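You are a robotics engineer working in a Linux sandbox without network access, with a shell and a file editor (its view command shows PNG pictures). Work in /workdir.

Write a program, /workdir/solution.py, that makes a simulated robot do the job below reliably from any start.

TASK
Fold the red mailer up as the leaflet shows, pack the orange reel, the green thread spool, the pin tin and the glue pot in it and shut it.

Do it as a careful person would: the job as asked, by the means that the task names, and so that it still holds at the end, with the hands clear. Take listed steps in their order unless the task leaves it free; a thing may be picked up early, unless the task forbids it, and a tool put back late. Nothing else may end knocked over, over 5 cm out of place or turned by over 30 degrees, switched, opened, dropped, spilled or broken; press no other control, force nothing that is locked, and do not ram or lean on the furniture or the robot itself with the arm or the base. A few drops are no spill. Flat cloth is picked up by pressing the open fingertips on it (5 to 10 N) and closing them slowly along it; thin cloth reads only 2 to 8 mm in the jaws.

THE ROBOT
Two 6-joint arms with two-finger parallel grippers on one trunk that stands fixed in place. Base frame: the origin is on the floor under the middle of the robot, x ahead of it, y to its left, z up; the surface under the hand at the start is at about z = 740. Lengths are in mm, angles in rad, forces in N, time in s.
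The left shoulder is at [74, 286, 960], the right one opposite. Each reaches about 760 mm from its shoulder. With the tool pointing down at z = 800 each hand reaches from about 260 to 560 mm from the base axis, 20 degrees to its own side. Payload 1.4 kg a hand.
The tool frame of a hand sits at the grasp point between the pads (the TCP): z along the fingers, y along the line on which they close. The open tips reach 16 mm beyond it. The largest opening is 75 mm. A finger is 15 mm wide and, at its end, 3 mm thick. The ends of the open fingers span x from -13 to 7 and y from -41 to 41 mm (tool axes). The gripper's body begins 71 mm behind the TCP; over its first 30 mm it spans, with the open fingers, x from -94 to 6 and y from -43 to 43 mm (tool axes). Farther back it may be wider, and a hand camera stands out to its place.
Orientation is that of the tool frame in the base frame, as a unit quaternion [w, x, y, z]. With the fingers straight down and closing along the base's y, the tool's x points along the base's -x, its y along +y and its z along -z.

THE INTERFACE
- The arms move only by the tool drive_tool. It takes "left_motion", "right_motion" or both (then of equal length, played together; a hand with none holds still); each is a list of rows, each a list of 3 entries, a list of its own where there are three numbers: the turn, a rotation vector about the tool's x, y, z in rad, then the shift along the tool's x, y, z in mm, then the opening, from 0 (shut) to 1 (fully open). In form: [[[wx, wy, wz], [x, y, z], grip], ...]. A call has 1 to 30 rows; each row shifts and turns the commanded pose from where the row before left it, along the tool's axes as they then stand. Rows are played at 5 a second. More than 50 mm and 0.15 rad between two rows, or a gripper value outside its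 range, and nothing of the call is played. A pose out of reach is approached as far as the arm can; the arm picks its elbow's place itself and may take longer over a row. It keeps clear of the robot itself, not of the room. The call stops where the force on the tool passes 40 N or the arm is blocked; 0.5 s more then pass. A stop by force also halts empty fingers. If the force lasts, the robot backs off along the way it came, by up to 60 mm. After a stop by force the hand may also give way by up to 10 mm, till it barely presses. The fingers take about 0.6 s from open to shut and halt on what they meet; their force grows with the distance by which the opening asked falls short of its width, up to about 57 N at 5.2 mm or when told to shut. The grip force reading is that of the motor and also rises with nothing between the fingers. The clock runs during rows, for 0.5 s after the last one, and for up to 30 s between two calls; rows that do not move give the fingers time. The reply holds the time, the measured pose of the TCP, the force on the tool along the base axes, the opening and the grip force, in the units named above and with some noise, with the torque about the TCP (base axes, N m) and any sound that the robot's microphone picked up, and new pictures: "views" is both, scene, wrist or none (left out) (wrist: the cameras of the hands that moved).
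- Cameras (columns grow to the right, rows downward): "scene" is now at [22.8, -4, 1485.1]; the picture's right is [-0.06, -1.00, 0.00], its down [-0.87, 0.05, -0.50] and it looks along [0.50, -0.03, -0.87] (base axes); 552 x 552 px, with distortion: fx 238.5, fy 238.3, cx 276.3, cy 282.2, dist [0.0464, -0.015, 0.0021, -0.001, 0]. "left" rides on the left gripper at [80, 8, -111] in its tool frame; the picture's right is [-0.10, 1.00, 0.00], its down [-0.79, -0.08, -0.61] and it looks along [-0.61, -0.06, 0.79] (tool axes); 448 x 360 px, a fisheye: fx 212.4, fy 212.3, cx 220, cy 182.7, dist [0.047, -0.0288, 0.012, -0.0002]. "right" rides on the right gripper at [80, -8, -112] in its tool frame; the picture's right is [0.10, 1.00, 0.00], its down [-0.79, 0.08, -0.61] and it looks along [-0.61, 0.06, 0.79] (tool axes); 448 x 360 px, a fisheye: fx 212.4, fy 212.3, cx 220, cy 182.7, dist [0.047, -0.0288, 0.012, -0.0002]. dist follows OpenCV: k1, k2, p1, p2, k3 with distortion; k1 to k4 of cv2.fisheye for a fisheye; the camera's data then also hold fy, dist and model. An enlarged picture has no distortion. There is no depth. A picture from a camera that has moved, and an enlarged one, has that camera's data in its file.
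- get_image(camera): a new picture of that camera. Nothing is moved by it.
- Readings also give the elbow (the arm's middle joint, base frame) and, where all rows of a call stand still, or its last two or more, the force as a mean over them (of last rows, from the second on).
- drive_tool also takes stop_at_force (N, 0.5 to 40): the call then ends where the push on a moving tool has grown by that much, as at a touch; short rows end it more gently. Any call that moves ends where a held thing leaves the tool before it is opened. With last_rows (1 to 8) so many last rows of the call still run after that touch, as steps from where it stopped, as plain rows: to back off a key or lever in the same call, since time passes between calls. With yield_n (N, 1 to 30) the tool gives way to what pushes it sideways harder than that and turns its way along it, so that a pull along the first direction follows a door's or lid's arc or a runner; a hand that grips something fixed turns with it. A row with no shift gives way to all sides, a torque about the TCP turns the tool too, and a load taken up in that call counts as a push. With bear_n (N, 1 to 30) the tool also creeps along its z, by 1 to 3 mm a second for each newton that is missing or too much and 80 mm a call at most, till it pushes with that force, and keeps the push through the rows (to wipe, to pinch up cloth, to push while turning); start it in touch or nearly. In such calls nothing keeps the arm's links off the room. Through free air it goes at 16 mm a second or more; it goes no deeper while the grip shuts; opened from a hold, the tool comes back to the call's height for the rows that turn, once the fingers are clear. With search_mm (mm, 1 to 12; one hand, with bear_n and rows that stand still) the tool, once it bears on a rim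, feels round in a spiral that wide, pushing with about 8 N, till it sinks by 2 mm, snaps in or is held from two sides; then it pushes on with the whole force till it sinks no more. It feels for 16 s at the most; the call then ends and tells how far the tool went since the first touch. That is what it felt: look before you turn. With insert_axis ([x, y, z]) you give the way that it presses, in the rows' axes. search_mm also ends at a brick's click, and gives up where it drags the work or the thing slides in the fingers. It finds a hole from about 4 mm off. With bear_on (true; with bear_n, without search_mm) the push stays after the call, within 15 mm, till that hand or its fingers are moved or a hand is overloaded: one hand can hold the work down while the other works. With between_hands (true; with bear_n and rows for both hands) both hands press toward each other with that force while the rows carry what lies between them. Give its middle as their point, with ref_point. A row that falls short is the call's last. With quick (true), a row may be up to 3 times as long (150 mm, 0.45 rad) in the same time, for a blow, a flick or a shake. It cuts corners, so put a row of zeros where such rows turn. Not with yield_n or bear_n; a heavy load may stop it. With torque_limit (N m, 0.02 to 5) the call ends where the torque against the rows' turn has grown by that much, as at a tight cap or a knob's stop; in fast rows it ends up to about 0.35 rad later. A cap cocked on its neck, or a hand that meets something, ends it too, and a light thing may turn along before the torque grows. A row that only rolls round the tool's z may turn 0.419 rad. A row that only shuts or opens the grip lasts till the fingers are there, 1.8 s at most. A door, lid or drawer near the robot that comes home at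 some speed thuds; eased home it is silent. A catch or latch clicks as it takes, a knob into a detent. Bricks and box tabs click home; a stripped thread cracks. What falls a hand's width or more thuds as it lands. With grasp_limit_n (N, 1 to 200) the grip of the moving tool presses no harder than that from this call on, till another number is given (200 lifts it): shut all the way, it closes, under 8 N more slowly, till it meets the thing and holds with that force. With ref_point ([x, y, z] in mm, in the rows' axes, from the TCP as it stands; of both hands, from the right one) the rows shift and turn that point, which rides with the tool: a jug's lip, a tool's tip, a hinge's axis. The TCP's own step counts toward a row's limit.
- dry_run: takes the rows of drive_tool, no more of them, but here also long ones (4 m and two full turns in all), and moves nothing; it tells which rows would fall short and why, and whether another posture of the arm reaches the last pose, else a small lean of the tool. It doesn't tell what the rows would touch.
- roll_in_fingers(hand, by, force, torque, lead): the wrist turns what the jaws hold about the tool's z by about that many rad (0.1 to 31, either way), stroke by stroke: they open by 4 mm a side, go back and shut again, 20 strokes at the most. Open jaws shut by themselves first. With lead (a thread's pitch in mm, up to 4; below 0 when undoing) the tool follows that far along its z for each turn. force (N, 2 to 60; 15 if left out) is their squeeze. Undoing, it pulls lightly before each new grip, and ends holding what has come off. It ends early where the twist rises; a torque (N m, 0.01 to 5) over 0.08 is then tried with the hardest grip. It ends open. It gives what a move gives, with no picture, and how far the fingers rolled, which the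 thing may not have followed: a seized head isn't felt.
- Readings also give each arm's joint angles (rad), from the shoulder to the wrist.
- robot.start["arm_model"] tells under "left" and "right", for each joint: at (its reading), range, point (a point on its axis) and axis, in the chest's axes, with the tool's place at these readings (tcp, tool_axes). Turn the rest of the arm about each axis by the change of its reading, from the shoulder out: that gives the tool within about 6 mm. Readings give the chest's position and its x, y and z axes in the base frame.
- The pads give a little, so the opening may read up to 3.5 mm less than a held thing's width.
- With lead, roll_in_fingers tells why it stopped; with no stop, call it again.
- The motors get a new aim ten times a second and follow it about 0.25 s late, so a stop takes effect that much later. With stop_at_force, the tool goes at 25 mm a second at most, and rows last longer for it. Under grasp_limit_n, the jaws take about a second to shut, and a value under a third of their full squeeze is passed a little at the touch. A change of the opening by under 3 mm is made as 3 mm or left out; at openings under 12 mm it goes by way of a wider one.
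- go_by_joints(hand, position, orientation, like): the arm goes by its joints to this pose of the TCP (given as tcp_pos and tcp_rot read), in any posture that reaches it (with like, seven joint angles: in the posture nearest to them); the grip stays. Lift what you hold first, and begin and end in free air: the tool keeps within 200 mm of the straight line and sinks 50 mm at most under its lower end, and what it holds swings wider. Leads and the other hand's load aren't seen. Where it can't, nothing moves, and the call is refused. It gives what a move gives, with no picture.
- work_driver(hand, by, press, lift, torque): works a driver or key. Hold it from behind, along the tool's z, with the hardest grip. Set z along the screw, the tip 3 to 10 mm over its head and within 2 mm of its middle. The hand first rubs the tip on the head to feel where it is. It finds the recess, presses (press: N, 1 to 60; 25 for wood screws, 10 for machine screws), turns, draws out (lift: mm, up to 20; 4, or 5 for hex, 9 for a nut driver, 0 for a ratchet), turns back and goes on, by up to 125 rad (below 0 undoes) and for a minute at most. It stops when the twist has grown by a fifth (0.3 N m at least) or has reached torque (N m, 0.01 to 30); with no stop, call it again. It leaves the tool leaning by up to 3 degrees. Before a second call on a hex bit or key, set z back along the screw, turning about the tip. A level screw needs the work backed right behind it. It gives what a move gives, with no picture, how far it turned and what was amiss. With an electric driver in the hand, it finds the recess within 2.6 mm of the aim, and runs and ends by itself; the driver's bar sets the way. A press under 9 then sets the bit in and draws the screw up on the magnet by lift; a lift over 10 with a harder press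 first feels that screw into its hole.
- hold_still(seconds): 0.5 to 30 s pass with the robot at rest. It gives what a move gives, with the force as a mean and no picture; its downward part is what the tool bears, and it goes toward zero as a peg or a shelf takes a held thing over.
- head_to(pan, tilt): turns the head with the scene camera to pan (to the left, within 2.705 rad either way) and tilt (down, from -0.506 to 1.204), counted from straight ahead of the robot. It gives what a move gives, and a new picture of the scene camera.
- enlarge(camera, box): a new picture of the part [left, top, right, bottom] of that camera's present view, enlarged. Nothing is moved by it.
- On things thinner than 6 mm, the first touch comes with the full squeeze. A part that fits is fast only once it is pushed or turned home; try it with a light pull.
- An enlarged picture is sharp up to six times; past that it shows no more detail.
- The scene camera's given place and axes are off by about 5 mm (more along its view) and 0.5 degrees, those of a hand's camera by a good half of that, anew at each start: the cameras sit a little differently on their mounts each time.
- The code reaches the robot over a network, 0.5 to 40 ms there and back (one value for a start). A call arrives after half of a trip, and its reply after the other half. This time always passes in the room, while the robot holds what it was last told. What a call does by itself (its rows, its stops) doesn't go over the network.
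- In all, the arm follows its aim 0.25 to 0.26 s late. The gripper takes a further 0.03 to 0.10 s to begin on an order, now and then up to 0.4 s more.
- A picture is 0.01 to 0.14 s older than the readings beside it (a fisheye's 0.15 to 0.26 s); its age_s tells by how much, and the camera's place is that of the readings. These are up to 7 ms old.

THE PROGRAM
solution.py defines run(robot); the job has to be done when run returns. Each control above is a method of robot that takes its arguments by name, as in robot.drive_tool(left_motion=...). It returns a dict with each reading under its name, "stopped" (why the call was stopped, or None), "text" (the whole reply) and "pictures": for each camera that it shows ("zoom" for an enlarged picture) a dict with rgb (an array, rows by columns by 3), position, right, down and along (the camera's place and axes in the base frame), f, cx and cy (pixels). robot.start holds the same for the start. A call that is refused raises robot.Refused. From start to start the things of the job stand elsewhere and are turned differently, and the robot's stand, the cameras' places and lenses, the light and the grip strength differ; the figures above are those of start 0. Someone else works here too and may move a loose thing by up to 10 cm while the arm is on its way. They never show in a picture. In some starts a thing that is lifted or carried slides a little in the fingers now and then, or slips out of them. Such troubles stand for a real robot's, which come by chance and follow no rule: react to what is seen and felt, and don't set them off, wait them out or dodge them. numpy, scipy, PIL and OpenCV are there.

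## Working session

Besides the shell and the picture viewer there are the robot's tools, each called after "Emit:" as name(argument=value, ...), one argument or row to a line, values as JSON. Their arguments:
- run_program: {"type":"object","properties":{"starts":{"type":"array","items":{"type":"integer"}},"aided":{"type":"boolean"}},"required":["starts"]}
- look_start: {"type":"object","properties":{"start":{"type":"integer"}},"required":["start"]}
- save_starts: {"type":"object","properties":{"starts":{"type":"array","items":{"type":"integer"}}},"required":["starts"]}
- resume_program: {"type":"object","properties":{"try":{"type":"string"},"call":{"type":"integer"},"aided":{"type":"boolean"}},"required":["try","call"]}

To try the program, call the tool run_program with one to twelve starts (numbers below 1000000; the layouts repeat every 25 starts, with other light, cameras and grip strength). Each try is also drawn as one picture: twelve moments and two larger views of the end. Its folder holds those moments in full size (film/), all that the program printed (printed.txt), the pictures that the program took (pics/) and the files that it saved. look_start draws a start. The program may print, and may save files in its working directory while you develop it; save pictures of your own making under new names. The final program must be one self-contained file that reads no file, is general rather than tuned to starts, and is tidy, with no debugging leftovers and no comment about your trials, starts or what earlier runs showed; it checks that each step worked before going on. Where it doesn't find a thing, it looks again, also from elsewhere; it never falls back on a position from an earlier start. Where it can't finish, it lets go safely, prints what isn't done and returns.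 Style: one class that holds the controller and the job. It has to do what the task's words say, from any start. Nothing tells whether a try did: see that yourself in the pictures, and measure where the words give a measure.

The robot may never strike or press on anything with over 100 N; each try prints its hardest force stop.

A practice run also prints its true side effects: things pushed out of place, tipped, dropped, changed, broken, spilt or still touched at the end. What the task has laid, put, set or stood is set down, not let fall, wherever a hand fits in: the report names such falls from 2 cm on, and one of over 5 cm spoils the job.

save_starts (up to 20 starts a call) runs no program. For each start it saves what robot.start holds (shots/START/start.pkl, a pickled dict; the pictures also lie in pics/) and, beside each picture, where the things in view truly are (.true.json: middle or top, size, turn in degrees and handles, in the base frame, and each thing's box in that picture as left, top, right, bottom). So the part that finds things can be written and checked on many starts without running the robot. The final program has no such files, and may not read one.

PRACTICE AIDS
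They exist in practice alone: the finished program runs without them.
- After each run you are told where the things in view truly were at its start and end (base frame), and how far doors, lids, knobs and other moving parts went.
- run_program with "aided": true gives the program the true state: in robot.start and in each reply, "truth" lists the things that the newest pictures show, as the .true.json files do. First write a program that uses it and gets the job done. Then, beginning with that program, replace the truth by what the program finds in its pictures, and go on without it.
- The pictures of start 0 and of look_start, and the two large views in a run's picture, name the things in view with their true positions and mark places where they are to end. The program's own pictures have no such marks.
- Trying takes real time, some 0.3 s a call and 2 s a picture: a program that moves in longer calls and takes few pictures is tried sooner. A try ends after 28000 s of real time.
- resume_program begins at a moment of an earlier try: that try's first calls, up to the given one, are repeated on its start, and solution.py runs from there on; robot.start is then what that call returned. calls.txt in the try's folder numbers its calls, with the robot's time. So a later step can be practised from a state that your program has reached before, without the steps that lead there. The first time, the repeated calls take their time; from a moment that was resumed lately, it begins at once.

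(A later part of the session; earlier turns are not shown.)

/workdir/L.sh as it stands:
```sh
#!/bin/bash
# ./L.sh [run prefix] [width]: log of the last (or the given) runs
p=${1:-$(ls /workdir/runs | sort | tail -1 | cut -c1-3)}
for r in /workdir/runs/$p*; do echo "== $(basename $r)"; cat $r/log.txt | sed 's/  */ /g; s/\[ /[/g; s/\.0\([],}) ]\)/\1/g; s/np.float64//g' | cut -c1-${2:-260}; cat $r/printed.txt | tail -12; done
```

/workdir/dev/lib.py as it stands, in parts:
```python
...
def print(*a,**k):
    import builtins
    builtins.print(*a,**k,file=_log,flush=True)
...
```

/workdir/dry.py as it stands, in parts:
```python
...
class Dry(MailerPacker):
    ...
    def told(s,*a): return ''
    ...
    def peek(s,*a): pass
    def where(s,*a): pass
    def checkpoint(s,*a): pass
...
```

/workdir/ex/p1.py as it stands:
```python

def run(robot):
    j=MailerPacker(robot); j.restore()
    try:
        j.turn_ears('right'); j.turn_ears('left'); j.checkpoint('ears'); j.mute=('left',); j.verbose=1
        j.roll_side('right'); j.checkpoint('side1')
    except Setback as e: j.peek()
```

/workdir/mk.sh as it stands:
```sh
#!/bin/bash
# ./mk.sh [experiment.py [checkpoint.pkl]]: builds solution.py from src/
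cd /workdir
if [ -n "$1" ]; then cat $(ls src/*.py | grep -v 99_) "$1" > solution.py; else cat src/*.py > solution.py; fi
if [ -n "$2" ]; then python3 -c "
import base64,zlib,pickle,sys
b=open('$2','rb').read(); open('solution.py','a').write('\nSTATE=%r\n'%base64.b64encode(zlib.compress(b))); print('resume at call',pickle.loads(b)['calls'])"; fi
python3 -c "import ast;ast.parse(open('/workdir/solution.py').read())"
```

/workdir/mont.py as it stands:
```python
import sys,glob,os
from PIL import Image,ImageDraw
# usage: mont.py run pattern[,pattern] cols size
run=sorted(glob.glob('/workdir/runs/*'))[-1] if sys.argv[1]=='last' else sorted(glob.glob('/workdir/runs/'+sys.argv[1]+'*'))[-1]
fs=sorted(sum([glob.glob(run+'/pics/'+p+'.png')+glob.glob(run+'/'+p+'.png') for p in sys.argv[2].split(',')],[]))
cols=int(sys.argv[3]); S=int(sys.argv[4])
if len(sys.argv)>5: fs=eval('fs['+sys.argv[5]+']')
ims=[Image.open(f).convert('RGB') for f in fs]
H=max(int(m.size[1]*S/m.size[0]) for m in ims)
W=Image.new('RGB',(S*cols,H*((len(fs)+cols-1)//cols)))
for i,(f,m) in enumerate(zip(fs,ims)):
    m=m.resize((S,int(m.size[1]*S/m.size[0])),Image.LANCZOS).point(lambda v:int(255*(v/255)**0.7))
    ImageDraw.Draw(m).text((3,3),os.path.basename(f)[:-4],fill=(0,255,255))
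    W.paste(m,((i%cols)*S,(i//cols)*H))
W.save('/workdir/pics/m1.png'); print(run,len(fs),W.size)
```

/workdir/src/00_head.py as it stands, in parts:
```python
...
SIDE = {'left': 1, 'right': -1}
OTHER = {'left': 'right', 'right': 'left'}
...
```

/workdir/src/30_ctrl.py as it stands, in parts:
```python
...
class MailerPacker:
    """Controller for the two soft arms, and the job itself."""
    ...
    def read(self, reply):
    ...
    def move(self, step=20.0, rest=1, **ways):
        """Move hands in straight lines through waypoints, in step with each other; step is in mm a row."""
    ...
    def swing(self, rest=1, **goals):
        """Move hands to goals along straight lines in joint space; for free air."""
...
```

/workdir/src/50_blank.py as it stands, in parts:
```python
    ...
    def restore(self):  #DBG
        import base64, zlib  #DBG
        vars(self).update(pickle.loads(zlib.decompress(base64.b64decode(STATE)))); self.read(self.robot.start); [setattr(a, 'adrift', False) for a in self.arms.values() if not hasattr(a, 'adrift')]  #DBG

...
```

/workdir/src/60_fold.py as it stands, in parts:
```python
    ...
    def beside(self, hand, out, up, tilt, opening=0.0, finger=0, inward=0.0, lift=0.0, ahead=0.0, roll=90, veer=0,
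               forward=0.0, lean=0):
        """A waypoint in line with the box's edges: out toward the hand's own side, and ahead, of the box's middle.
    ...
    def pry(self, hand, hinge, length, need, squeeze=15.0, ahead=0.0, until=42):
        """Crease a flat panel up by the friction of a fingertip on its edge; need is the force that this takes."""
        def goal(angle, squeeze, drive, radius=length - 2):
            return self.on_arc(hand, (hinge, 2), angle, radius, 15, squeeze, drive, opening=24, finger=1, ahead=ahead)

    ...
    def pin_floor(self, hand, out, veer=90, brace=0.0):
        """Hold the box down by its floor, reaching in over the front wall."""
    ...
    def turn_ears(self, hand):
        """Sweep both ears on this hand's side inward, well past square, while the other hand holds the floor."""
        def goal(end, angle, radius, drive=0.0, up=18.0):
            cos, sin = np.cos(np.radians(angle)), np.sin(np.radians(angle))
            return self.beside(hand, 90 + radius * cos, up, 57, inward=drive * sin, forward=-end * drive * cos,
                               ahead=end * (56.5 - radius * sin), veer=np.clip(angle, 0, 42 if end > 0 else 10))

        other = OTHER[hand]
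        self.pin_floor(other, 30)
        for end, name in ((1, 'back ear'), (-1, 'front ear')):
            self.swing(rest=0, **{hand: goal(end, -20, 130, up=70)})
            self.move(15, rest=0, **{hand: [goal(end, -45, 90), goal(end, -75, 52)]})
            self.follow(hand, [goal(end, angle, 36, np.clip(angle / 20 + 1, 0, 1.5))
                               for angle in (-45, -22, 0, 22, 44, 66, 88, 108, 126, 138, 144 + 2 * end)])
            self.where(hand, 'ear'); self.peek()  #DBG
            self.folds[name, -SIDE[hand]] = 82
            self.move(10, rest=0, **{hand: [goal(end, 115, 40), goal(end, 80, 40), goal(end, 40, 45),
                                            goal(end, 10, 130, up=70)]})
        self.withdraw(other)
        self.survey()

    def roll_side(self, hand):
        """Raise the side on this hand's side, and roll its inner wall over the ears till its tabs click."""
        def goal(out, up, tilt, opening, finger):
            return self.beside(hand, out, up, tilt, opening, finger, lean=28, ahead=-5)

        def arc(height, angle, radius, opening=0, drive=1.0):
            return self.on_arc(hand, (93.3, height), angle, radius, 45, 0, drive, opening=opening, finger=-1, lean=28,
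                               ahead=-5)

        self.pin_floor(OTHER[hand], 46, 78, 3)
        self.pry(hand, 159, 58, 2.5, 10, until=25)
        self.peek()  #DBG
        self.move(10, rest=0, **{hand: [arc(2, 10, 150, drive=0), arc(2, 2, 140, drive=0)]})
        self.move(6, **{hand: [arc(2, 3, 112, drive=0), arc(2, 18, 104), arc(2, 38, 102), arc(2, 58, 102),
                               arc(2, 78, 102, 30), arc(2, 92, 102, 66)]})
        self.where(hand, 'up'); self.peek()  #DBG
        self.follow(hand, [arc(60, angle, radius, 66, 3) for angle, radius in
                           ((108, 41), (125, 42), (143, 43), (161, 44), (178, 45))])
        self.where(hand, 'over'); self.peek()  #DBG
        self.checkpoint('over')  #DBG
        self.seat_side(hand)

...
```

View /workdir/pics/m1.png

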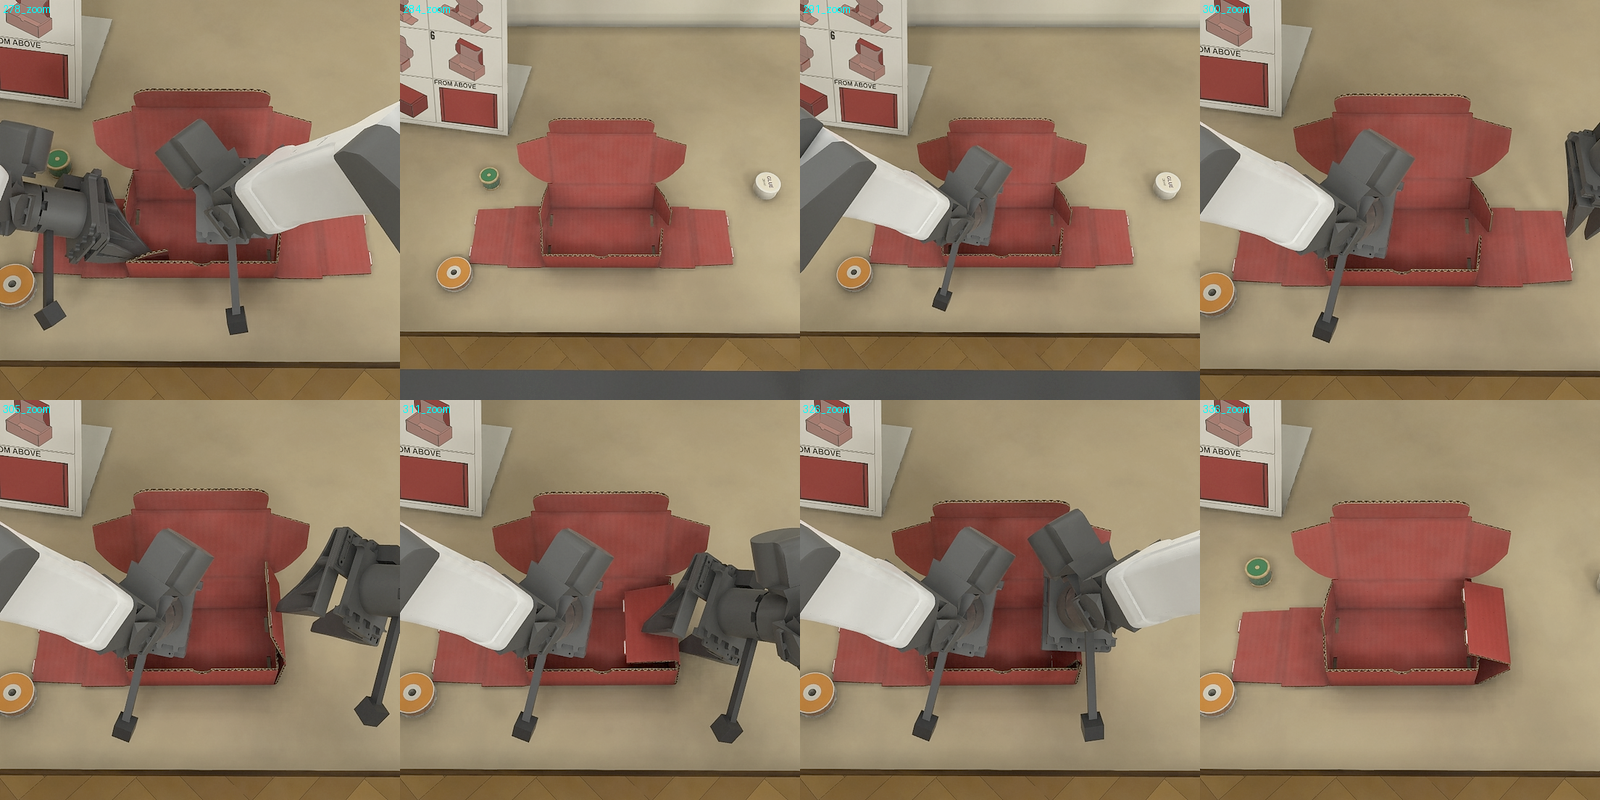

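```bash
cd /workdir; python3 - <<'E'
import re
s=open('src/60_fold.py').read()
s=s.replace('''    def roll_side(self, hand):
''','''    def square_walls(self, hand):
        """Nudge the back and the front wall upright, so that their ears lie low enough for a side to close over them."""
        def back(out, ahead, forward=0.0):
            return self.beside(hand, out, 110, 57, ahead=ahead, forward=forward)

        def front(out, up, ahead, forward=0.0):
            return self.beside(hand, out, up, 45, ahead=ahead, forward=forward, veer=50, roll=0)

        self.swing(rest=0, **{hand: back(190, 120)})
        self.move(15, rest=0, **{hand: back(100, 115)})
        self.move(6, **{hand: back(100, 62, -2)})
        self.where(hand, 'back' + self.told())  #DBG
        self.move(12, rest=0, **{hand: [back(100, 90), back(200, 100)]})
        self.where(hand, 'back' + self.told())  #DBG
        self.swing(rest=0, **{hand: front(170, 90, -100)})
        self.move(15, rest=0, **{hand: front(75, 45, -85)})
        self.move(5, **{hand: front(70, 45, -58, 4)})
        self.where(hand, 'front' + self.told())  #DBG
        self.move(12, rest=0, **{hand: [front(75, 45, -85), front(170, 90, -100)]})
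        self.where(hand, 'front' + self.told())  #DBG

    def roll_side(self, hand):
''')
s=s.replace('''        self.pin_floor(OTHER[hand], 46, 78, 3)
        self.pry(''','''        self.pin_floor(OTHER[hand], 46, 78, 3)
        self.square_walls(hand)
        self.pry(''')
open('src/60_fold.py','w').write(s)
E
./mk.sh ex/p1.py runs/043_start24/ck_ears.pkl; cat off.py | head -20; cat > t.py <<'E'
exec(open('dry.py').read())
j=Dry([410,0,-90],front=84,back=80,flap=21,ear=80)
j.pin_floor('left',46,78,3); print('--'); j.square_walls('right'); j.pry('right',159,58,2.5,10,until=25)
E
python3 t.py
```

```text
resume at call 242
import glob
exec(''.join(open(f).read() for f in sorted(glob.glob('/workdir/src/*.py')) if '99_' not in f))
pin_floor 952 move  {l.finger/front ear-: 5}
pin_floor 953 move  {l.finger/front ear-: 5}
--
square_walls 992 swing {'rm': '0.01(j4)'} {}
square_walls 993 move {'rm': '0.08(j4)'} {}
square_walls 994 move  {r.finger/wing+: 0}
square_walls 996 move  {r.finger/wing+: 0}
square_walls 998 swing {'rm': '0.06(j3)'} {}
square_walls 999 move {'rm': '0.07(j3)'} {}
square_walls 1000 move  {r.finger/front: 4, r.finger/front ear+: 5}
square_walls 1002 move {'rm': '0.06(j3)'} {}
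```

```bash
cd /workdir; sed -i 's/return self.beside(hand, out, 110, 57, ahead=ahead, forward=forward)/return self.beside(hand, out, 105, 48, ahead=ahead, forward=forward)/; s/front(170, 90, -100)/front(130, 70, -95)/g; s/front(75, 45, -85)/front(70, 45, -80)/g; s/front(70, 45, -58, 4)/front(65, 45, -58, 4)/' src/60_fold.py; python3 t.py
cat > ex/p1.py <<'E'

def run(robot):
    j=MailerPacker(robot); j.restore()
    try:
        j.mute=('left',); j.verbose=1
        j.roll_side('right'); j.checkpoint('side1')
    except Setback as e: j.peek()
E
./mk.sh ex/p1.py runs/043_start24/ck_ears.pkl; ls runs/043_start24/../; head -3 runs/043_start24/calls.txt
```

```text
pin_floor 952 move  {l.finger/front ear-: 5}
pin_floor 953 move  {l.finger/front ear-: 5}
--
square_walls 992 swing {'rm': '0.07(j4)'} {}
square_walls 994 move  {r.finger/wing+: 0}
square_walls 996 move  {r.finger/wing+: 0}
square_walls 998 swing {'rm': '0.09(j3)'} {r.finger/wing+: 11}
square_walls 1000 move  {r.finger/front: 3, r.finger/front ear+: 5}
square_walls 1002 move {'rm': '0.09(j3)'} {}
resume at call 242
003_start24
004_start24
005_start17
005_start24
006_start24
006_start49
007_start24
008_start24
009_start24
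010_start24
011_start24
012_start24
013_start24
014_start0
014_start13
014_start2
014_start20
015_start0
015_start20
016_start24
017_start24
018_start24
019_start24
020_start24
021_start24
022_start24
023_start24
024_start24
025_start24
026_start24
027_start24
028_start24
029_start24
030_start24
031_start24
032_start24
033_start24
034_start24
035_start24
036_start24
037_start24
038_start24
039_start24
040_start24
041_start24
042_start24
043_start24
1 1.2 s head_to
2 3.4 s drive_tool
3 4.1 s go_by_joints
```

Emit:
resume_program(
  try="043_start24",
  call=242,
  aided=true,
)

```text
start 24: the program ran to its end; ended at 587 s after 57 calls; force stops 0; side effects: none; picture: runs/044_start24/film.png
truly, at the start (base frame, mm): red mailer middle [441.0, -41.0, 741.0], turned -75.0 degrees; orange reel middle [335.0, 239.0, 748.0], turned -17.0 degrees; red mailer inside top [445.0, -40.0, 743.0], turned -75.0 degrees; green thread spool middle [521.0, 208.0, 753.0], turned -32.0 degrees; pin tin middle [342.0, -353.0, 748.0], turned -68.0 degrees; glue pot middle [505.0, -315.0, 753.0], turned -179.0 degrees; red mailer left inner wall middle [391.0, 140.0, 741.0], turned to 0.0 degrees (shut 90.0, open 0.0); leaflet middle [750.0, 379.0, 873.0], turned -99.0 degrees; red mailer right front ear middle [390.0, -174.0, 741.0], turned to -0.0 degrees (shut 90.0, open 0.0); red mailer left wall top middle [400.0, 109.0, 741.0], turned to 0.0 degrees (shut 90.0, open 0.0); red mailer right inner wall middle [491.0, -223.0, 741.0], turned to 0.0 degrees (shut 90.0, open 0.0)
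truly, at the end (base frame, mm): red mailer middle [410.0, 4.0, 741.0], turned -90.0 degrees; orange reel middle [335.0, 239.0, 748.0], turned -17.0 degrees; red mailer inside top [414.0, 4.0, 743.0], turned -90.0 degrees; green thread spool middle [516.0, 205.0, 753.0], turned -45.0 degrees; pin tin middle [342.0, -353.0, 748.0], turned -68.0 degrees; glue pot middle [503.0, -289.0, 753.0], turned -179.0 degrees; red mailer left inner wall middle [408.0, 193.0, 742.0], turned to -0.1 degrees (shut 90.0, open 0.0); red mailer left wall top middle [409.0, 160.0, 742.0], turned to 0.1 degrees (shut 90.0, open 0.0); red mailer right wall top middle [411.0, -126.0, 791.0], turned to 36.8 degrees (shut 90.0, open 0.0)
truly, parts that move: red mailer left inner wall turns from 90 (shut) to 0 (open) degrees: 0 at the start, -0.1 to 0 on the way, -0.1 at the end; red mailer right front ear turns from 90 (shut) to 0 (open) degrees: -0 at the start, -21.8 to 152.5 on the way, 83.5 at the end; red mailer left wall top turns from 90 (shut) to 0 (open) degrees: 0 at the start, 0 to 0.1 on the way, 0.1 at the end; red mailer right inner wall turns from 90 (shut) to 0 (open) degrees: 0 at the start, -0.1 to 113.7 on the way, 66.8 at the end; red mailer right wall top turns from 90 (shut) to 0 (open) degrees: -0.1 at the start, -0.4 to 67.9 on the way, 36.8 at the end; red mailer left front ear turns from 90 (shut) to 0 (open) degrees: -20.5 at the start, -29.9 to 155.4 on the way, 82.4 at the end; red mailer left outer wall turns from 90 (shut) to 0 (open) degrees: -0 at the start, -0 to 0.1 on the way, 0.1 at the end; red mailer left lid wing turns from 90 (shut) to 0 (open) degrees: 0.1 at the start, 0.1 to 0.1 on the way, 0.1 at the end
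```

```bash
cd /workdir; ./L.sh "" 200
```

```text
== 044_start24
#247 hold l [-45.2 -0.2 2.4] e [0.8 -10.2 -0.6] F [-0.9 -1.8 26.4] w 0 dq [6 -133 -61 -149 116 -4]
#248 survey [408.9 3.4 -90.1] {} 163 0.92 | true [409, 4] -90 t0 frw=84 bw=78 rfre=81
#248 !! margin ['right'] -0.03
#251 back| true [409, 4] -90 t0 rliw=4 bw=92 frw=84 rbe=62 rfre=81 r [98.9 57.4 102.5] e [-1.1 -4.6 -2.5] F [1.6 11.9 -2.1] w 0.0
#252 back| true [409, 4] -90 t0 bw=92 frw=84 rfre=81 r [200.4 100.3 105.4] e [0.4 0.3 0.4] F [-3.3 -12.4 0.2] w 0.0
#255 front| true [409, 4] -90 t0 rfre=81 frw=92 bw=92 rbe=62 r [63.2 -57.7 49. ] e [-1.8 0.3 4. ] F [3.5 -9.7 3.2] w 0.0
#256 front| true [409, 4] -90 t0 frw=91 bw=92 rfre=81 r [127.7 -92. 68.7] e [-2.3 3. -1.3] F [-4.1 3.5 -4.5] w 0.0
#262 pry 16 55.0| true [409, 4] -90 t0 riw=8 rwt=8 frw=91 bw=92 rbe=62 r [211.9 -0.1 17. ] e [-1.8 -0.1 3.4] F [11.6 1.3 -3. ] w 25.0
#263 pry 36 55.1| true [409, 4] -90 t0 riw=20 rwt=15 frw=91 bw=92 rbe=62 rfre=81 r [203.8 -0.2 34. ] e [-4.3 -0.2 5. ] F [9.5 -0.4 0.7] w 24.6
#265 | true [409, 4] -90 t0 riw=5 frw=91 bw=89
#268 up r [86.8 -3.5 106.9] e [-3. 1.5 2.9] F [-0.1 0.6 3.8] w 66.1
#269 | true [410, 4] -89 t0 riw=15 rwt=11 row=86 rfre=89 frw=86 bw=77 rbe=88
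#270 follow [-4.8 -0.7 3.9] lead [0. 0. 0.] | true [410, 4] -89 t0 rwt=13 riw=17 row=90 rfre=90 frw=86 rbe=90 bw=77
#271 follow [-1.9 -0.5 1.2] lead [2.4 0.3 -1.9] | true [410, 4] -89 t0 rwt=21 riw=24 row=90 rfre=90 rbe=91 frw=86 bw=78
#272 follow [-0.2 -0.5 -0.9] lead [3.4 0.6 -2.5] | true [410, 4] -89 t0 rwt=39 riw=25 row=90 rfre=90 rbe=92 frw=86 bw=78
#273 follow [1.8 -0.6 -4. ] lead [3.5 0.8 -2.1] | true [410, 4] -89 t0 rwt=60 row=90 rfre=90 riw=25 rbe=95 frw=86 bw=78
#274 follow [3.5 -0.2 -3.4] lead [2.6 1.1 -0.1] | true [410, 4] -89 t0 row=90 rfre=90 rwt=66 riw=38 rbe=96 frw=86 bw=79
#274 over r [51.8 -5.2 58.2] e [0.9 -1.3 -3.3] F [3.2 -3.6 5.8] w 66.2
#275 | true [410, 4] -89 t0 row=90 rfre=90 rwt=66 riw=38 rbe=96 frw=86 bw=79
#275 == checkpoint over
#276 pinch 0.8 | true [410, 4] -89 t0 row=88 riw=54 rfre=89 rwt=65 rbe=91 frw=86 bw=79 r [95.9 -3. 16.8] e [0.9 2. -0.2] F [2.1 -0.3 -3.8] w 56.0
#277 pinch 0.8 | true [410, 4] -89 t0 riw=68 row=88 rfre=89 rwt=68 rbe=89 frw=86 bw=80 r [95.6 -2.3 18.6] e [0.6 2.7 1.6] F [4.1 -4.6 3.3] w 44.2
#278 pinch 1.9 | true [410, 4] -89 t0 riw=87 row=88 rfre=89 rwt=64 rbe=89 frw=86 bw=80 r [94.6 -0.7 18.8] e [-0.4 4.3 1.8] F [3.5 -4.4 3. ] w 32.6
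#279 pinch 2 | true [410, 4] -89 t0 riw=99 row=89 rfre=89 rwt=64 rbe=89 frw=86 bw=80 r [94.8 0.1 19.7] e [-0.2 5.1 2.7] F [4.5 -3.8 2.2] w 22.7
#280 pinch 3.5 | true [410, 4] -89 t0 riw=107 row=89 rfre=89 rwt=64 rbe=90 frw=86 bw=81 r [93.8 -0.2 19.8] e [-1.2 4.8 2.8] F [4.7 -4.7 3.2] w 15.4
#281 !! stopped in row 3 (right hand): the held thing left the tool; the commanded pose is now the measured one
#283 pinch 3 | true [410, 4] -89 t0 row=90 riw=114 rfre=90 rwt=63 rbe=90 frw=86 bw=82 r [94.5 -0.1 19.7] e [-0.5 4.9 2.7] F [-5. 5.7 -3.9] w 12.0
#284 drag 5.8 | true [410, 4] -89 t0 row=90 riw=113 rfre=90 rwt=65 rbe=90 frw=86 bw=82 r [96. -2. 12.4] e [1. 3. 2.4] F [0.1 0. 10.8] w 12.5
#285 open 1.5 | true [410, 4] -89 t0 rfre=90 row=90 riw=112 rwt=61 rbe=90 frw=86 bw=82 r [95. -8.4 7.5] e [-0. -3.4 -4.5] F [0.8 2.6 -7.5] w 15.7
#286 open 0.8 | true [410, 4] -89 t0 rfre=89 row=89 riw=108 rwt=59 rbe=89 frw=86 bw=82 r [94.8 -8.5 10.5] e [-0.2 -3.5 -1.5] F [1.3 -0.3 -4.5] w 21.8
#287 open 0.8 | true [410, 4] -89 t0 rfre=89 riw=102 row=89 rwt=56 rbe=89 frw=86 bw=82 r [94.9 -6.9 12.5] e [-0.1 -1.9 0.5] F [4.1 -4.9 1.7] w 29.9
#288 opened r [95.8 -7.5 14.5] e [-6.2 -2.5 -2.5] F [-5.2 4.5 -4.7] w 29.9
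#289 | true [410, 4] -89 t0 rfre=89 riw=102 row=89 rwt=55 rbe=89 frw=86 bw=82
#289 == checkpoint caught
#299 | true [410, 4] -90 t0 rwt=37
#299 == checkpoint side1
```

```bash
cd /workdir; python3 - <<'E'
s=open('src/60_fold.py').read()
s=s.replace("for angle in (-45, -22, 0, 22, 44, 66, 88, 108, 126, 138, 144 + 2 * end)])","for angle in (-45, -22, 0, 22, 44, 66, 88, 108, 126, 140, 150, 156 + 2 * end)])")
s=s.replace("""            self.move(10, rest=0, **{hand: [goal(end, 115, 40), goal(end, 80, 40), goal(end, 40, 45),
                                            goal(end, 10, 130, up=70)]})""","""            self.move(8, rest=0, **{hand: [goal(end, 125, 34, up=30), goal(end, 85, 30, up=42), goal(end, 50, 35, up=48),
                                           goal(end, 10, 130, up=80)]})
            self.where(hand, 'left' + self.told())  #DBG""")
s=s.replace("self.folds[name, -SIDE[hand]] = 82","self.folds[name, -SIDE[hand]] = 88")
s=s.replace("return self.beside(hand, out, 105, 48, ahead=ahead, forward=forward)","return self.beside(hand, out, 100, 42, ahead=ahead, forward=forward)")
open('src/60_fold.py','w').write(s)
E
cat > t.py <<'E'
exec(open('dry.py').read())
j=Dry([410,0,-90],front=86,back=84,flap=21,ear=-20)
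j.turn_ears('right'); print('--');j.pin_floor('left',46,78,3);  j.square_walls('right'); j.pry('right',159,58,2.5,10,until=25)
E
python3 t.py
cat > ex/p1.py <<'E'

def run(robot):
    j=MailerPacker(robot); j.restore()
    try:
        j.turn_ears('right'); j.turn_ears('left'); j.checkpoint('ears'); j.mute=('left',); j.verbose=1
        j.roll_side('right'); j.checkpoint('side1')
    except Setback as e: j.peek()
E
./mk.sh ex/p1.py runs/042_start24/ck_A.pkl
```

```text
turn_ears 975 move  {r.finger/back ear+: 0}
turn_ears 975 move  {r.finger/back ear+: 0}
turn_ears 975 move  {r.finger/back ear+: 3}
turn_ears 975 move  {r.finger/back ear+: 5}
turn_ears 979 move  {r.finger/back ear+: 0}
turn_ears 974 move  {r.finger/front ear+: 0}
turn_ears 975 move  {r.finger/front ear+: 0}
turn_ears 975 move  {r.finger/front ear+: 0}
turn_ears 975 move  {r.finger/front ear+: 4}
turn_ears 975 move  {r.finger/front: 6, r.finger/front ear+: 6}
turn_ears 975 move  {r.finger/front: 3, r.finger/front ear+: 3}
turn_ears 979 move  {r.finger/front ear+: 0}
--
square_walls 993 swing {'rm': '0.09(j4)'} {}
square_walls 995 move  {r.finger/wing+: 0}
square_walls 997 move  {r.finger/wing+: 0}
square_walls 999 swing {'rm': '0.09(j3)'} {r.finger/wing+: 7}
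square_walls 1001 move  {r.finger/front ear+: 7, r.finger/front: 5}
square_walls 1003 move {'rm': '0.09(j3)'} {}
resume at call 160
```

Emit:
resume_program(
  try="042_start24",
  call=160,
  aided=true,
)

```text
start 24: the program ran to its end; ended at 587 s after 139 calls; force stops 0; side effects: none; picture: runs/045_start24/film.png
truly, at the start (base frame, mm): red mailer middle [441.0, -41.0, 741.0], turned -75.0 degrees; orange reel middle [335.0, 239.0, 748.0], turned -17.0 degrees; red mailer inside top [445.0, -40.0, 743.0], turned -75.0 degrees; green thread spool middle [521.0, 208.0, 753.0], turned -32.0 degrees; pin tin middle [342.0, -353.0, 748.0], turned -68.0 degrees; glue pot middle [505.0, -315.0, 753.0], turned -179.0 degrees; red mailer left inner wall middle [391.0, 140.0, 741.0], turned to 0.0 degrees (shut 90.0, open 0.0); leaflet middle [750.0, 379.0, 873.0], turned -99.0 degrees; red mailer right front ear middle [390.0, -174.0, 741.0], turned to -0.0 degrees (shut 90.0, open 0.0); red mailer left wall top middle [400.0, 109.0, 741.0], turned to 0.0 degrees (shut 90.0, open 0.0); red mailer right inner wall middle [491.0, -223.0, 741.0], turned to 0.0 degrees (shut 90.0, open 0.0)
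truly, at the end (base frame, mm): red mailer middle [408.0, 3.0, 741.0], turned -90.0 degrees; orange reel middle [335.0, 239.0, 748.0], turned -17.0 degrees; red mailer inside top [412.0, 3.0, 743.0], turned -90.0 degrees; green thread spool middle [519.0, 210.0, 753.0], turned -49.0 degrees; pin tin middle [342.0, -353.0, 748.0], turned -68.0 degrees; glue pot middle [503.0, -289.0, 753.0], turned -179.0 degrees; red mailer left inner wall middle [407.0, 191.0, 742.0], turned to -0.1 degrees (shut 90.0, open 0.0); red mailer right inner wall middle [409.0, -185.0, 744.0], turned to 3.3 degrees (shut 90.0, open 0.0); red mailer left wall top middle [407.0, 159.0, 742.0], turned to 0.1 degrees (shut 90.0, open 0.0); red mailer right wall top middle [409.0, -153.0, 742.0], turned to 0.8 degrees (shut 90.0, open 0.0)
truly, parts that move: red mailer left inner wall turns from 90 (shut) to 0 (open) degrees: 0 at the start, -0.1 to 0 on the way, -0.1 at the end; red mailer right front ear turns from 90 (shut) to 0 (open) degrees: -0 at the start, -21.7 to 167.3 on the way, 89.7 at the end; red mailer left wall top turns from 90 (shut) to 0 (open) degrees: 0 at the start, 0 to 0.1 on the way, 0.1 at the end; red mailer right inner wall turns from 90 (shut) to 0 (open) degrees: 0 at the start, -0.1 to 16.4 on the way, 3.3 at the end; red mailer right wall top turns from 90 (shut) to 0 (open) degrees: -0.1 at the start, -0.1 to 14.6 on the way, 0.8 at the end; red mailer left front ear turns from 90 (shut) to 0 (open) degrees: -20.5 at the start, -28.7 to 166.3 on the way, 89.1 at the end; red mailer left outer wall turns from 90 (shut) to 0 (open) degrees: -0 at the start, -0 to 0.1 on the way, 0.1 at the end; red mailer left lid wing turns from 90 (shut) to 0 (open) degrees: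 0.1 at the start, 0.1 to 0.1 on the way, 0.1 at the end
```

```bash
cd /workdir; ./L.sh "" 180
```

```text
== 045_start24
#165 hold l [-35.5 0.4 3. ] e [-5.5 -9.6 -0. ] F [0. -0.8 24.7] w 0 dq [11 -137 -69 -129 100 3]
#166 survey [408.2 3.7 -90. ] {} 193 0.82 | true [407, 4] -90 t0 frw=88 bw=86 lefre=-20 lebe=-36 rfre=-21
#180 ear r [57.7 45.1 20.1] e [-2. 7.8 7. ] F [2.6 -5.5 5.7] w 0 dq [-2 -26 15 -6 -22 -10]
#181 | true [408, 4] -90 t0 rbe=165 frw=88 bw=80 lefre=-20 lebe=-36 rfre=-21
#182 left| true [408, 4] -90 t0 frw=88 bw=80 lefre=-20 lebe=-36 rbe=86 r [218.2 40.3 80.7] e [0.2 6.3 0.7] F [-4.2 -5.6 1.8] w 0.0
#196 ear r [57.8 -43.6 15.6] e [-1.7 -4.4 -2.8] F [0.7 4.5 -5.2] w 0.0
#197 | true [408, 4] -90 t0 rfre=167 frw=84 bw=80 rbe=86 lefre=-20 lebe=-36
#198 left| true [408, 4] -90 t0 frw=84 bw=80 lefre=-20 lebe=-36 rfre=90 r [217. -29.7 80. ] e [-1.1 4.2 0. ] F [-3.7 -5.3 2.2] w 0.0
#203 survey [408.6 3.2 -90.2] {} 198 0.8 | true [408, 4] -90 t0 lefre=-20
#208 hold r [32.4 6.4 2.1] e [2.4 -3.6 -0.9] F [-0.9 -1.1 25.2] w 0.0
#209 survey [408.4 3. -90.2] {} 165 0.83 | true [408, 4] -90 t0 bw=80 frw=84 rbe=86 rfre=90 lebe=-36
#223 ear l [-56.7 45.8 20.7] e [0.9 4.4 7.7] F [-2.2 -5.3 4.7] w 0.0
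#224 | true [408, 4] -90 t0 lebe=166 bw=81 frw=84 rbe=86 rfre=90 lefre=-20
#225 left| true [408, 4] -90 t0 bw=81 frw=84 rbe=86 rfre=90 lebe=87 l [-216.9 35.6 80.3] e [1.2 1.7 0.3] F [4.3 -6.6 3.6] w 0.0
#239 ear l [-57.8 -42.5 17. ] e [0.3 -7.7 0.4] F [-1.6 5.8 -5.7] w 0.0
#240 | true [408, 4] -90 t0 lefre=166 bw=81 frw=83 rbe=86 rfre=90 lebe=87
#241 left| true [408, 4] -90 t0 bw=81 frw=83 rbe=86 rfre=90 lebe=87 lefre=89 l [-214.5 -33.7 82.2] e [3.5 0.3 2.2] F [4.8 -5. 1.4] w 0.0
#246 survey [407.9 2.5 -90. ] {} 212 0.87 | true [407, 3] -90 t0 
#246 == checkpoint ears
#251 hold l [-46.4 -0. 3.1] e [-0.4 -10. 0.1] F [-0.4 -1.1 26.1] w 0 dq [5 -135 -62 -141 117 -5]
#252 survey [408.9 1.7 -90.1] {} 172 0.86 | true [408, 2] -90 t0 frw=83 bw=81 rfre=90
#252 !! margin ['right'] -0.01
#255 back| true [409, 2] -90 t0 rliw=3 frw=83 bw=92 rbe=86 rfre=90 r [97.5 57.9 99. ] e [-2.5 -4.1 -1. ] F [-0.1 9.1 -1.9] w 0.0
#256 back| true [409, 2] -90 t0 frw=83 bw=92 rfre=90 r [198. 102.2 100.6] e [-2. 2.2 0.6] F [-2.8 -12.5 0.2] w 0.0
#259 front| true [409, 2] -90 t0 rfre=90 frw=92 bw=92 rbe=86 li=2 r [61.6 -57.8 49.8] e [-3.4 0.2 4.8] F [3.8 -10.6 4.3] w 0.0
#260 front| true [409, 2] -90 t0 frw=91 bw=92 rfre=90 li=2 r [126. -92.7 68.7] e [-4. 2.3 -1.3] F [-4.2 3.7 -4.1] w 0.0
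#266 pry 15 55.1| true [409, 2] -90 t0 riw=8 rwt=8 frw=91 bw=92 rbe=86 r [212.1 0.7 16.4] e [-1.6 0.7 2.8] F [11.5 -0.4 -3.6] w 25.0
#267 pry 33 54.9| true [409, 2] -90 t0 riw=16 rwt=15 frw=91 bw=92 rbe=86 r [205.1 0.4 31.8] e [-3.3 0.4 3.4] F [10.3 -0.8 0.1] w 24.6
#269 | true [409, 2] -90 t0 riw=2 frw=91 bw=92 li=2
#272 up r [85.5 -4.5 106.2] e [-4.3 0.5 2.3] F [1. 0.6 2.9] w 65.4
#273 | true [409, 2] -90 t0 rliw=20 rfre=90 frw=91 bw=92 rbe=86
#274 follow [-9.2 -5.7 2.8] lead [0. 0. 0.] | true [409, 2] -90 t0 rfre=90 rliw=20 frw=91 bw=92 rbe=86
#275 follow [-1. -3.5 -4.3] lead [4.6 2.8 -1.4] | true [409, 2] -90 t0 rfre=90 rbe=86 rliw=20 frw=91 bw=92
#276 follow [3.3 -3.4 -6.6] lead [5.1 4.6 0.7] | true [409, 2] -90 t0 rfre=90 rbe=86 frw=91 bw=92 rliw=20
#277 follow [4.5 5.5 -0.1] lead [3.4 6.3 4. ] | true [409, 2] -90 t0 rfre=90 rbe=86 frw=91 bw=87 rliw=20
#278 follow [5.6 -4.1 -9.6] lead [1.2 3.5 4.1] | true [409, 2] -90 t0 rfre=90 rbe=86 frw=91 bw=85 riw=3
#278 over r [53.9 -9.1 52. ] e [4.4 -7.7 -13.7] F [1.9 1.2 6.3] w 65.4 dq [-4 -17 -17 11 -24 -6]
#279 | true [409, 2] -90 t0 rfre=90 rbe=86 frw=91 bw=85 riw=3
#279 == checkpoint over
#280 pinch 0.1 | true [409, 2] -90 t0 rfre=90 rbe=86 frw=91 bw=85 rliw=19 r [94.4 -3. 15. ] e [-0.6 2. -2. ] F [0.9 0. -4.7] w 55.4
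#281 pinch 0.1 | true [409, 2] -90 t0 rfre=90 rbe=86 frw=90 bw=85 rliw=19 r [93.9 -2.5 15.7] e [-1.1 2.5 -1.3] F [1.2 -0.7 -4. ] w 46.4
#282 pinch 0.2 | true [409, 2] -90 t0 rfre=90 rbe=86 frw=88 bw=85 rliw=19 r [93.7 -2.8 18. ] e [-1.3 2.2 1. ] F [3.2 -4.8 2.7] w 34.4
#283 pinch 0.1 | true [409, 2] -90 t0 rfre=90 rbe=86 frw=88 bw=85 riw=3 r [93.7 -2.2 17.8] e [-1.3 2.8 0.8] F [4.3 -4.2 2.5] w 23.8
#284 pinch 0.1 | true [409, 2] -90 t0 rfre=90 rbe=86 frw=88 bw=85 riw=3 r [93.9 -1.8 18.4] e [-1.1 3.2 1.4] F [4.3 -4.8 2.1] w 17.0
#285 pinch 0.1 | true [409, 2] -90 t0 rfre=90 rbe=86 frw=88 bw=85 riw=3 r [93. -5.9 15.8] e [-2. -0.9 -1.2] F [-4.3 4.8 -2.3] w 13.0
#286 drag 0.1 | true [409, 2] -90 t0 rfre=90 rbe=86 frw=88 bw=85 riw=3 r [98.5 -13.3 5.6] e [3.5 -8.3 -4.4] F [-0.6 -0.6 12.2] w 13 dq [7 -53 -32 -25 23 15]
#287 open 0 | true [409, 2] -90 t0 rfre=90 rbe=86 frw=88 bw=85 riw=3 r [91.4 -3.1 12.6] e [-3.6 1.9 0.6] F [1.5 0. -5.1] w 15.8
#288 open 0.1 | true [410, 2] -90 t0 rfre=90 rbe=86 frw=88 bw=85 riw=3 r [91.8 -3.1 13.2] e [-3.2 1.9 1.2] F [2.7 0.3 -2.8] w 21.9
#289 open 0.1 | true [410, 2] -90 t0 rfre=90 rbe=86 frw=88 bw=85 r [92.4 -2.1 13. ] e [-2.6 2.9 1. ] F [4.7 -3.9 2.5] w 29.9
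#290 opened r [97.5 -5.7 15. ] e [-4.5 -0.7 -2. ] F [-3.8 4.5 -3.8] w 29.9
#291 | true [410, 2] -90 t0 rfre=90 rbe=86 frw=88 bw=85 riw=3
#291 == checkpoint caught
#299 | true [408, 3] -90 t0 riw=3
#299 == checkpoint side1
```

```bash
cd /workdir; sed -i 's/self.pry(hand, 159, 58, 2.5, 10, until=25)/self.pry(hand, 159, 58, 2.5, 10)/' src/60_fold.py
cat > ex/p1.py <<'E'

def run(robot):
    j=MailerPacker(robot); j.restore()
    try:
        j.mute=('left',); j.verbose=1
        j.roll_side('right'); j.checkpoint('side1')
    except Setback as e: j.peek()
E
./mk.sh ex/p1.py runs/045_start24/ck_ears.pkl
```

```text
resume at call 246
```

Emit:
resume_program(
  try="045_start24",
  call=246,
  aided=true,
)

```text
start 24: the program ran to its end; ended at 591 s after 54 calls; force stops 0; side effects: none; picture: runs/046_start24/film.png
truly, at the start (base frame, mm): red mailer middle [441.0, -41.0, 741.0], turned -75.0 degrees; orange reel middle [335.0, 239.0, 748.0], turned -17.0 degrees; red mailer inside top [445.0, -40.0, 743.0], turned -75.0 degrees; green thread spool middle [521.0, 208.0, 753.0], turned -32.0 degrees; pin tin middle [342.0, -353.0, 748.0], turned -68.0 degrees; glue pot middle [505.0, -315.0, 753.0], turned -179.0 degrees; red mailer left inner wall middle [391.0, 140.0, 741.0], turned to 0.0 degrees (shut 90.0, open 0.0); leaflet middle [750.0, 379.0, 873.0], turned -99.0 degrees; red mailer right front ear middle [390.0, -174.0, 741.0], turned to -0.0 degrees (shut 90.0, open 0.0); red mailer left wall top middle [400.0, 109.0, 741.0], turned to 0.0 degrees (shut 90.0, open 0.0); red mailer right inner wall middle [491.0, -223.0, 741.0], turned to 0.0 degrees (shut 90.0, open 0.0)
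truly, at the end (base frame, mm): red mailer middle [408.0, 3.0, 741.0], turned -90.0 degrees; orange reel middle [335.0, 239.0, 748.0], turned -17.0 degrees; red mailer inside top [412.0, 3.0, 743.0], turned -90.0 degrees; green thread spool middle [519.0, 210.0, 753.0], turned -49.0 degrees; pin tin middle [342.0, -353.0, 748.0], turned -68.0 degrees; glue pot middle [503.0, -289.0, 753.0], turned -179.0 degrees; red mailer left inner wall middle [407.0, 191.0, 742.0], turned to -0.1 degrees (shut 90.0, open 0.0); red mailer left wall top middle [407.0, 159.0, 742.0], turned to 0.1 degrees (shut 90.0, open 0.0); red mailer right wall top middle [408.0, -125.0, 793.0], turned to 27.5 degrees (shut 90.0, open 0.0)
truly, parts that move: red mailer left inner wall turns from 90 (shut) to 0 (open) degrees: 0 at the start, -0.1 to 0 on the way, -0.1 at the end; red mailer right front ear turns from 90 (shut) to 0 (open) degrees: -0 at the start, -21.7 to 167.3 on the way, 89.5 at the end; red mailer left wall top turns from 90 (shut) to 0 (open) degrees: 0 at the start, 0 to 0.1 on the way, 0.1 at the end; red mailer right inner wall turns from 90 (shut) to 0 (open) degrees: 0 at the start, -0.1 to 119.5 on the way, 70.2 at the end; red mailer right wall top turns from 90 (shut) to 0 (open) degrees: -0.1 at the start, -0.8 to 55.8 on the way, 27.5 at the end; red mailer left front ear turns from 90 (shut) to 0 (open) degrees: -20.5 at the start, -28.7 to 166.3 on the way, 89.1 at the end; red mailer left outer wall turns from 90 (shut) to 0 (open) degrees: -0 at the start, -0 to 0.1 on the way, 0.1 at the end; red mailer left lid wing turns from 90 (shut) to 0 (open) degrees: 0.1 at the start, 0.1 to 0.1 on the way, 0.1 at the end
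```

```bash
cd /workdir; ./L.sh "" 180
```

```text
== 046_start24
#251 hold l [-46.7 1.1 2.4] e [-0.7 -8.9 -0.6] F [-1.3 0. 25.4] w 0.0
#252 survey [408.7 1.9 -90.1] {} 172 0.85 | true [408, 3] -90 t0 frw=83 bw=81 rfre=90 rbe=86
#252 !! margin ['right'] -0.0
#255 back| true [408, 2] -90 t0 rliw=3 bw=92 frw=83 rbe=86 rfre=90 r [98.5 57.9 97.9] e [-1.5 -4.1 -2.1] F [0.8 11.9 -1.7] w 0.0
#256 back| true [408, 2] -90 t0 bw=92 frw=83 rfre=90 r [199.4 101.6 99.7] e [-0.6 1.6 -0.3] F [-2.3 -13.2 0.2] w 0.0
#259 front| true [409, 2] -90 t0 rfre=90 frw=92 bw=92 rbe=86 r [61.1 -57.9 50. ] e [-3.9 0.1 5. ] F [4.3 -11.6 4.1] w 0.0
#260 front| true [409, 2] -90 t0 frw=91 bw=92 rfre=90 r [126.5 -92.3 69.5] e [-3.5 2.7 -0.5] F [-3.2 3.3 -3.6] w 0.0
#266 pry 15 54.8| true [409, 2] -90 t0 riw=8 rwt=7 frw=91 bw=92 r [212. -0.3 15.9] e [-1.8 -0.3 2.2] F [12. 0.2 -3.2] w 25.0
#267 pry 31 54.8| true [409, 2] -90 t0 riw=15 rwt=14 frw=91 bw=92 rbe=86 r [206.1 0.1 30.1] e [-2.5 0.1 2.1] F [10. -0.7 -1.1] w 24.6
#268 pry 50 55.5| true [409, 2] -90 t0 riw=34 rwt=14 frw=91 bw=92 rbe=86 rfre=90 r [195. -0.3 44.3] e [-4.4 -0.3 3.5] F [6.6 1.2 0.3] w 24.5
#270 | true [409, 2] -90 t0 riw=13 frw=91 bw=92
#273 up r [91.1 2. 108.5] e [1.4 7. 4.5] F [4.8 0. 4.6] w 66.2
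#274 | true [409, 2] -90 t0 riw=15 rwt=2 row=87 frw=91 rfre=90 bw=75 rbe=89
#275 follow [-1.4 5.5 3.7] lead [0. 0. 0.] | true [409, 2] -90 t0 rwt=6 riw=21 row=90 rfre=90 frw=91 rbe=90 bw=76
#276 follow [-0. 3.8 1.6] lead [0.7 -2.7 -1.9] | true [409, 2] -90 t0 rwt=13 riw=32 row=90 rfre=90 rbe=91 frw=91 bw=71
#277 follow [2.4 4.2 2. ] lead [0.7 -4.6 -2.7] | true [409, 2] -90 t0 rwt=25 riw=36 row=90 rfre=90 rbe=92 frw=91 bw=71
#278 follow [0.9 -1. -4.4] lead [-0.5 -6.7 -3.7] | true [409, 2] -90 t0 rwt=50 row=90 riw=37 rfre=90 rbe=96 frw=91 bw=72
#279 follow [2. -0.6 -3. ] lead [-0.9 -6.2 -1.5] | true [409, 2] -90 t0 row=90 rwt=56 rfre=90 riw=47 rbe=98 frw=91 bw=72
#279 over r [50.3 -5.6 58.6] e [2.9 5.6 -1.5] F [3.3 -2.4 6.9] w 66.4
#280 | true [409, 2] -90 t0 row=90 rwt=56 rfre=90 riw=47 rbe=98 frw=91 bw=72
#280 == checkpoint over
#281 pinch 1.1 | true [409, 2] -90 t0 row=90 riw=72 rfre=90 rwt=48 rbe=95 frw=91 bw=72 r [96.1 -3.9 16.1] e [1.1 1.1 -0.9] F [2.1 -0.5 -0.5] w 56.3
#282 pinch 2.4 | true [409, 2] -90 t0 riw=94 row=90 rfre=90 rwt=39 rbe=93 frw=91 bw=73 r [94.9 -2.8 19.1] e [-0.1 2.2 2.1] F [3. -1.6 -1.6] w 45.1
#283 pinch 14.1 | true [409, 2] -90 t0 riw=108 row=89 rfre=90 rwt=35 rbe=89 frw=91 bw=73 r [95.2 -2.5 23. ] e [0.2 2.5 6. ] F [6.2 -7.4 8. ] w 35.5
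#284 pinch 31 | true [409, 2] -90 t0 riw=114 row=90 rfre=90 rwt=40 rbe=89 frw=91 bw=74 r [94.6 -2.3 23.4] e [-0.4 2.7 6.4] F [5.3 -6.7 6.7] w 26.9
#285 pinch 34.4 | true [409, 2] -90 t0 riw=117 row=90 rfre=90 rwt=45 rbe=90 frw=91 bw=75 r [94.7 -2.3 23.1] e [-0.3 2.7 6.1] F [3.6 -6.3 5.3] w 20.5
#286 pinch 33.4 | true [409, 2] -90 t0 riw=120 row=90 rfre=90 rwt=48 rbe=90 frw=91 bw=76 r [95.1 -3.3 22.4] e [0.1 1.7 5.4] F [-5. 2.4 2.4] w 15.8
#287 drag 22.9 | true [409, 2] -90 t0 riw=118 row=90 rfre=90 rwt=53 rbe=90 frw=91 bw=77 r [95.4 -3.7 22. ] e [0.4 1.3 12. ] F [0.3 -3.8 22.5] w 14.7 dq [10 -88 -48 -10 38 5]
#288 open 16.8 | true [409, 2] -90 t0 riw=116 row=90 rfre=90 rwt=49 rbe=89 frw=91 bw=78 r [94.3 -2.7 22. ] e [-0.7 2.3 10. ] F [3.6 -2. 0.5] w 18.6 dq [-1 2 15 -2 -9 -15]
#289 open 5.6 | true [409, 2] -90 t0 riw=115 row=90 rfre=90 rwt=44 rbe=89 frw=91 bw=79 r [95. -1.4 23.4] e [-0. 3.6 11.4] F [3.9 -3.3 -0.7] w 22.6 dq [-2 -1 15 -2 -3 -11]
#290 open 1.2 | true [409, 2] -90 t0 riw=112 row=89 rfre=90 rwt=43 rbe=89 frw=91 bw=79 r [94.7 -0.5 18.9] e [-0.3 4.5 6.9] F [5.7 -6.9 6.6] w 29.9
#291 opened r [95.5 0.2 19.4] e [-6.5 5.2 2.4] F [-5.3 5. -2.3] w 29.8
#292 | true [409, 2] -90 t0 riw=112 row=89 rfre=90 rwt=43 rbe=89 frw=91 bw=79
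#292 == checkpoint caught
#300 | true [408, 3] -90 t0 rwt=28
#300 == checkpoint side1
```

```bash
cd /workdir; cat > t.py <<'E'
exec(open('dry.py').read())
j=Dry([410,0,-90],front=91,back=92,flap=21,ear=88); j.limit=14
j.skip=('floor','table',*[(n,s) for n in ('inner','outer','top','front ear','back ear') for s in (1,-1)])
j.roll_side('right')
E
python3 t.py; python3 mont.py last '*_zoom' 4 400 '-6:-2'
```

```text
pin_floor 951 move  {l.body/lid: 5, l.body/wing-: 5, l.wrist/flap: 0, l.finger/lid: 14}
pin_floor 952 move  {l.finger/lid: 14, l.body/lid: 5, l.body/wing-: 5, l.wrist/flap: 0, l.finger/front: 11, l.body/front: 11}
pin_floor 953 move  {l.finger/front: 11, l.finger/lid: 14, l.body/front: 11, l.body/lid: 5, l.body/wing-: 5, l.wrist/flap: 0}
square_walls 993 swing {'rm': '0.09(j4)'} {}
square_walls 995 move  {r.finger/wing+: 1}
square_walls 997 move  {r.finger/wing+: 10}
square_walls 999 swing {'rm': '0.09(j3)'} {r.finger/wing+: 1, r.body/flap: 21}
square_walls 1001 move  {r.finger/front: 9}
square_walls 1003 move {'rm': '0.09(j3)'} {}
roll_side 1023 move  {r.body/wing+: 13}
seat_side 1034 move  {r.body/wing+: 12}
seat_side 1034 move  {r.body/wing+: 12, r.body/lid: 12}
seat_side 1034 move  {r.body/lid: 13, r.body/wing+: 13, r.wrist/flap: 3}
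seat_side 1034 move  {r.body/lid: 13, r.body/wing+: 13, r.wrist/flap: 0, arms: 23}
seat_side 1034 move  {r.body/lid: 13, r.body/wing+: 13, r.wrist/flap: 0, arms: 16}
seat_side 1034 move  {r.body/lid: 13, r.body/wing+: 13, r.wrist/flap: 0, arms: 18}
seat_side 1036 move  {r.body/lid: 13, r.body/wing+: 13, r.wrist/flap: 0, arms: 15, r.finger/front: 14}
seat_side 1039 move  {r.body/lid: 13, r.body/wing+: 13, r.wrist/flap: 0, arms: 13}
seat_side 1039 move  {r.body/lid: 13, r.body/wing+: 13, r.wrist/flap: 0, arms: 11}
seat_side 1039 move  {r.body/lid: 13, r.body/wing+: 13, r.wrist/flap: 0, arms: 8}
seat_side 1041 move  {r.body/lid: 13, r.body/wing+: 13, r.wrist/flap: 0, arms: 11}
seat_side 1044 move  {r.body/lid: 13, r.body/wing+: 13, r.wrist/flap: 0, arms: 18}
seat_side 1044 move  {arms: 24}
withdraw 959 move  {l.finger/front: 11, l.finger/lid: 14, l.body/front: 12, l.body/lid: 5, l.body/wing-: 5, l.wrist/flap: 0}
withdraw 959 move  {l.body/lid: 13, l.body/wing-: 13}
/workdir/runs/046_start24 4 (1600, 400)
```

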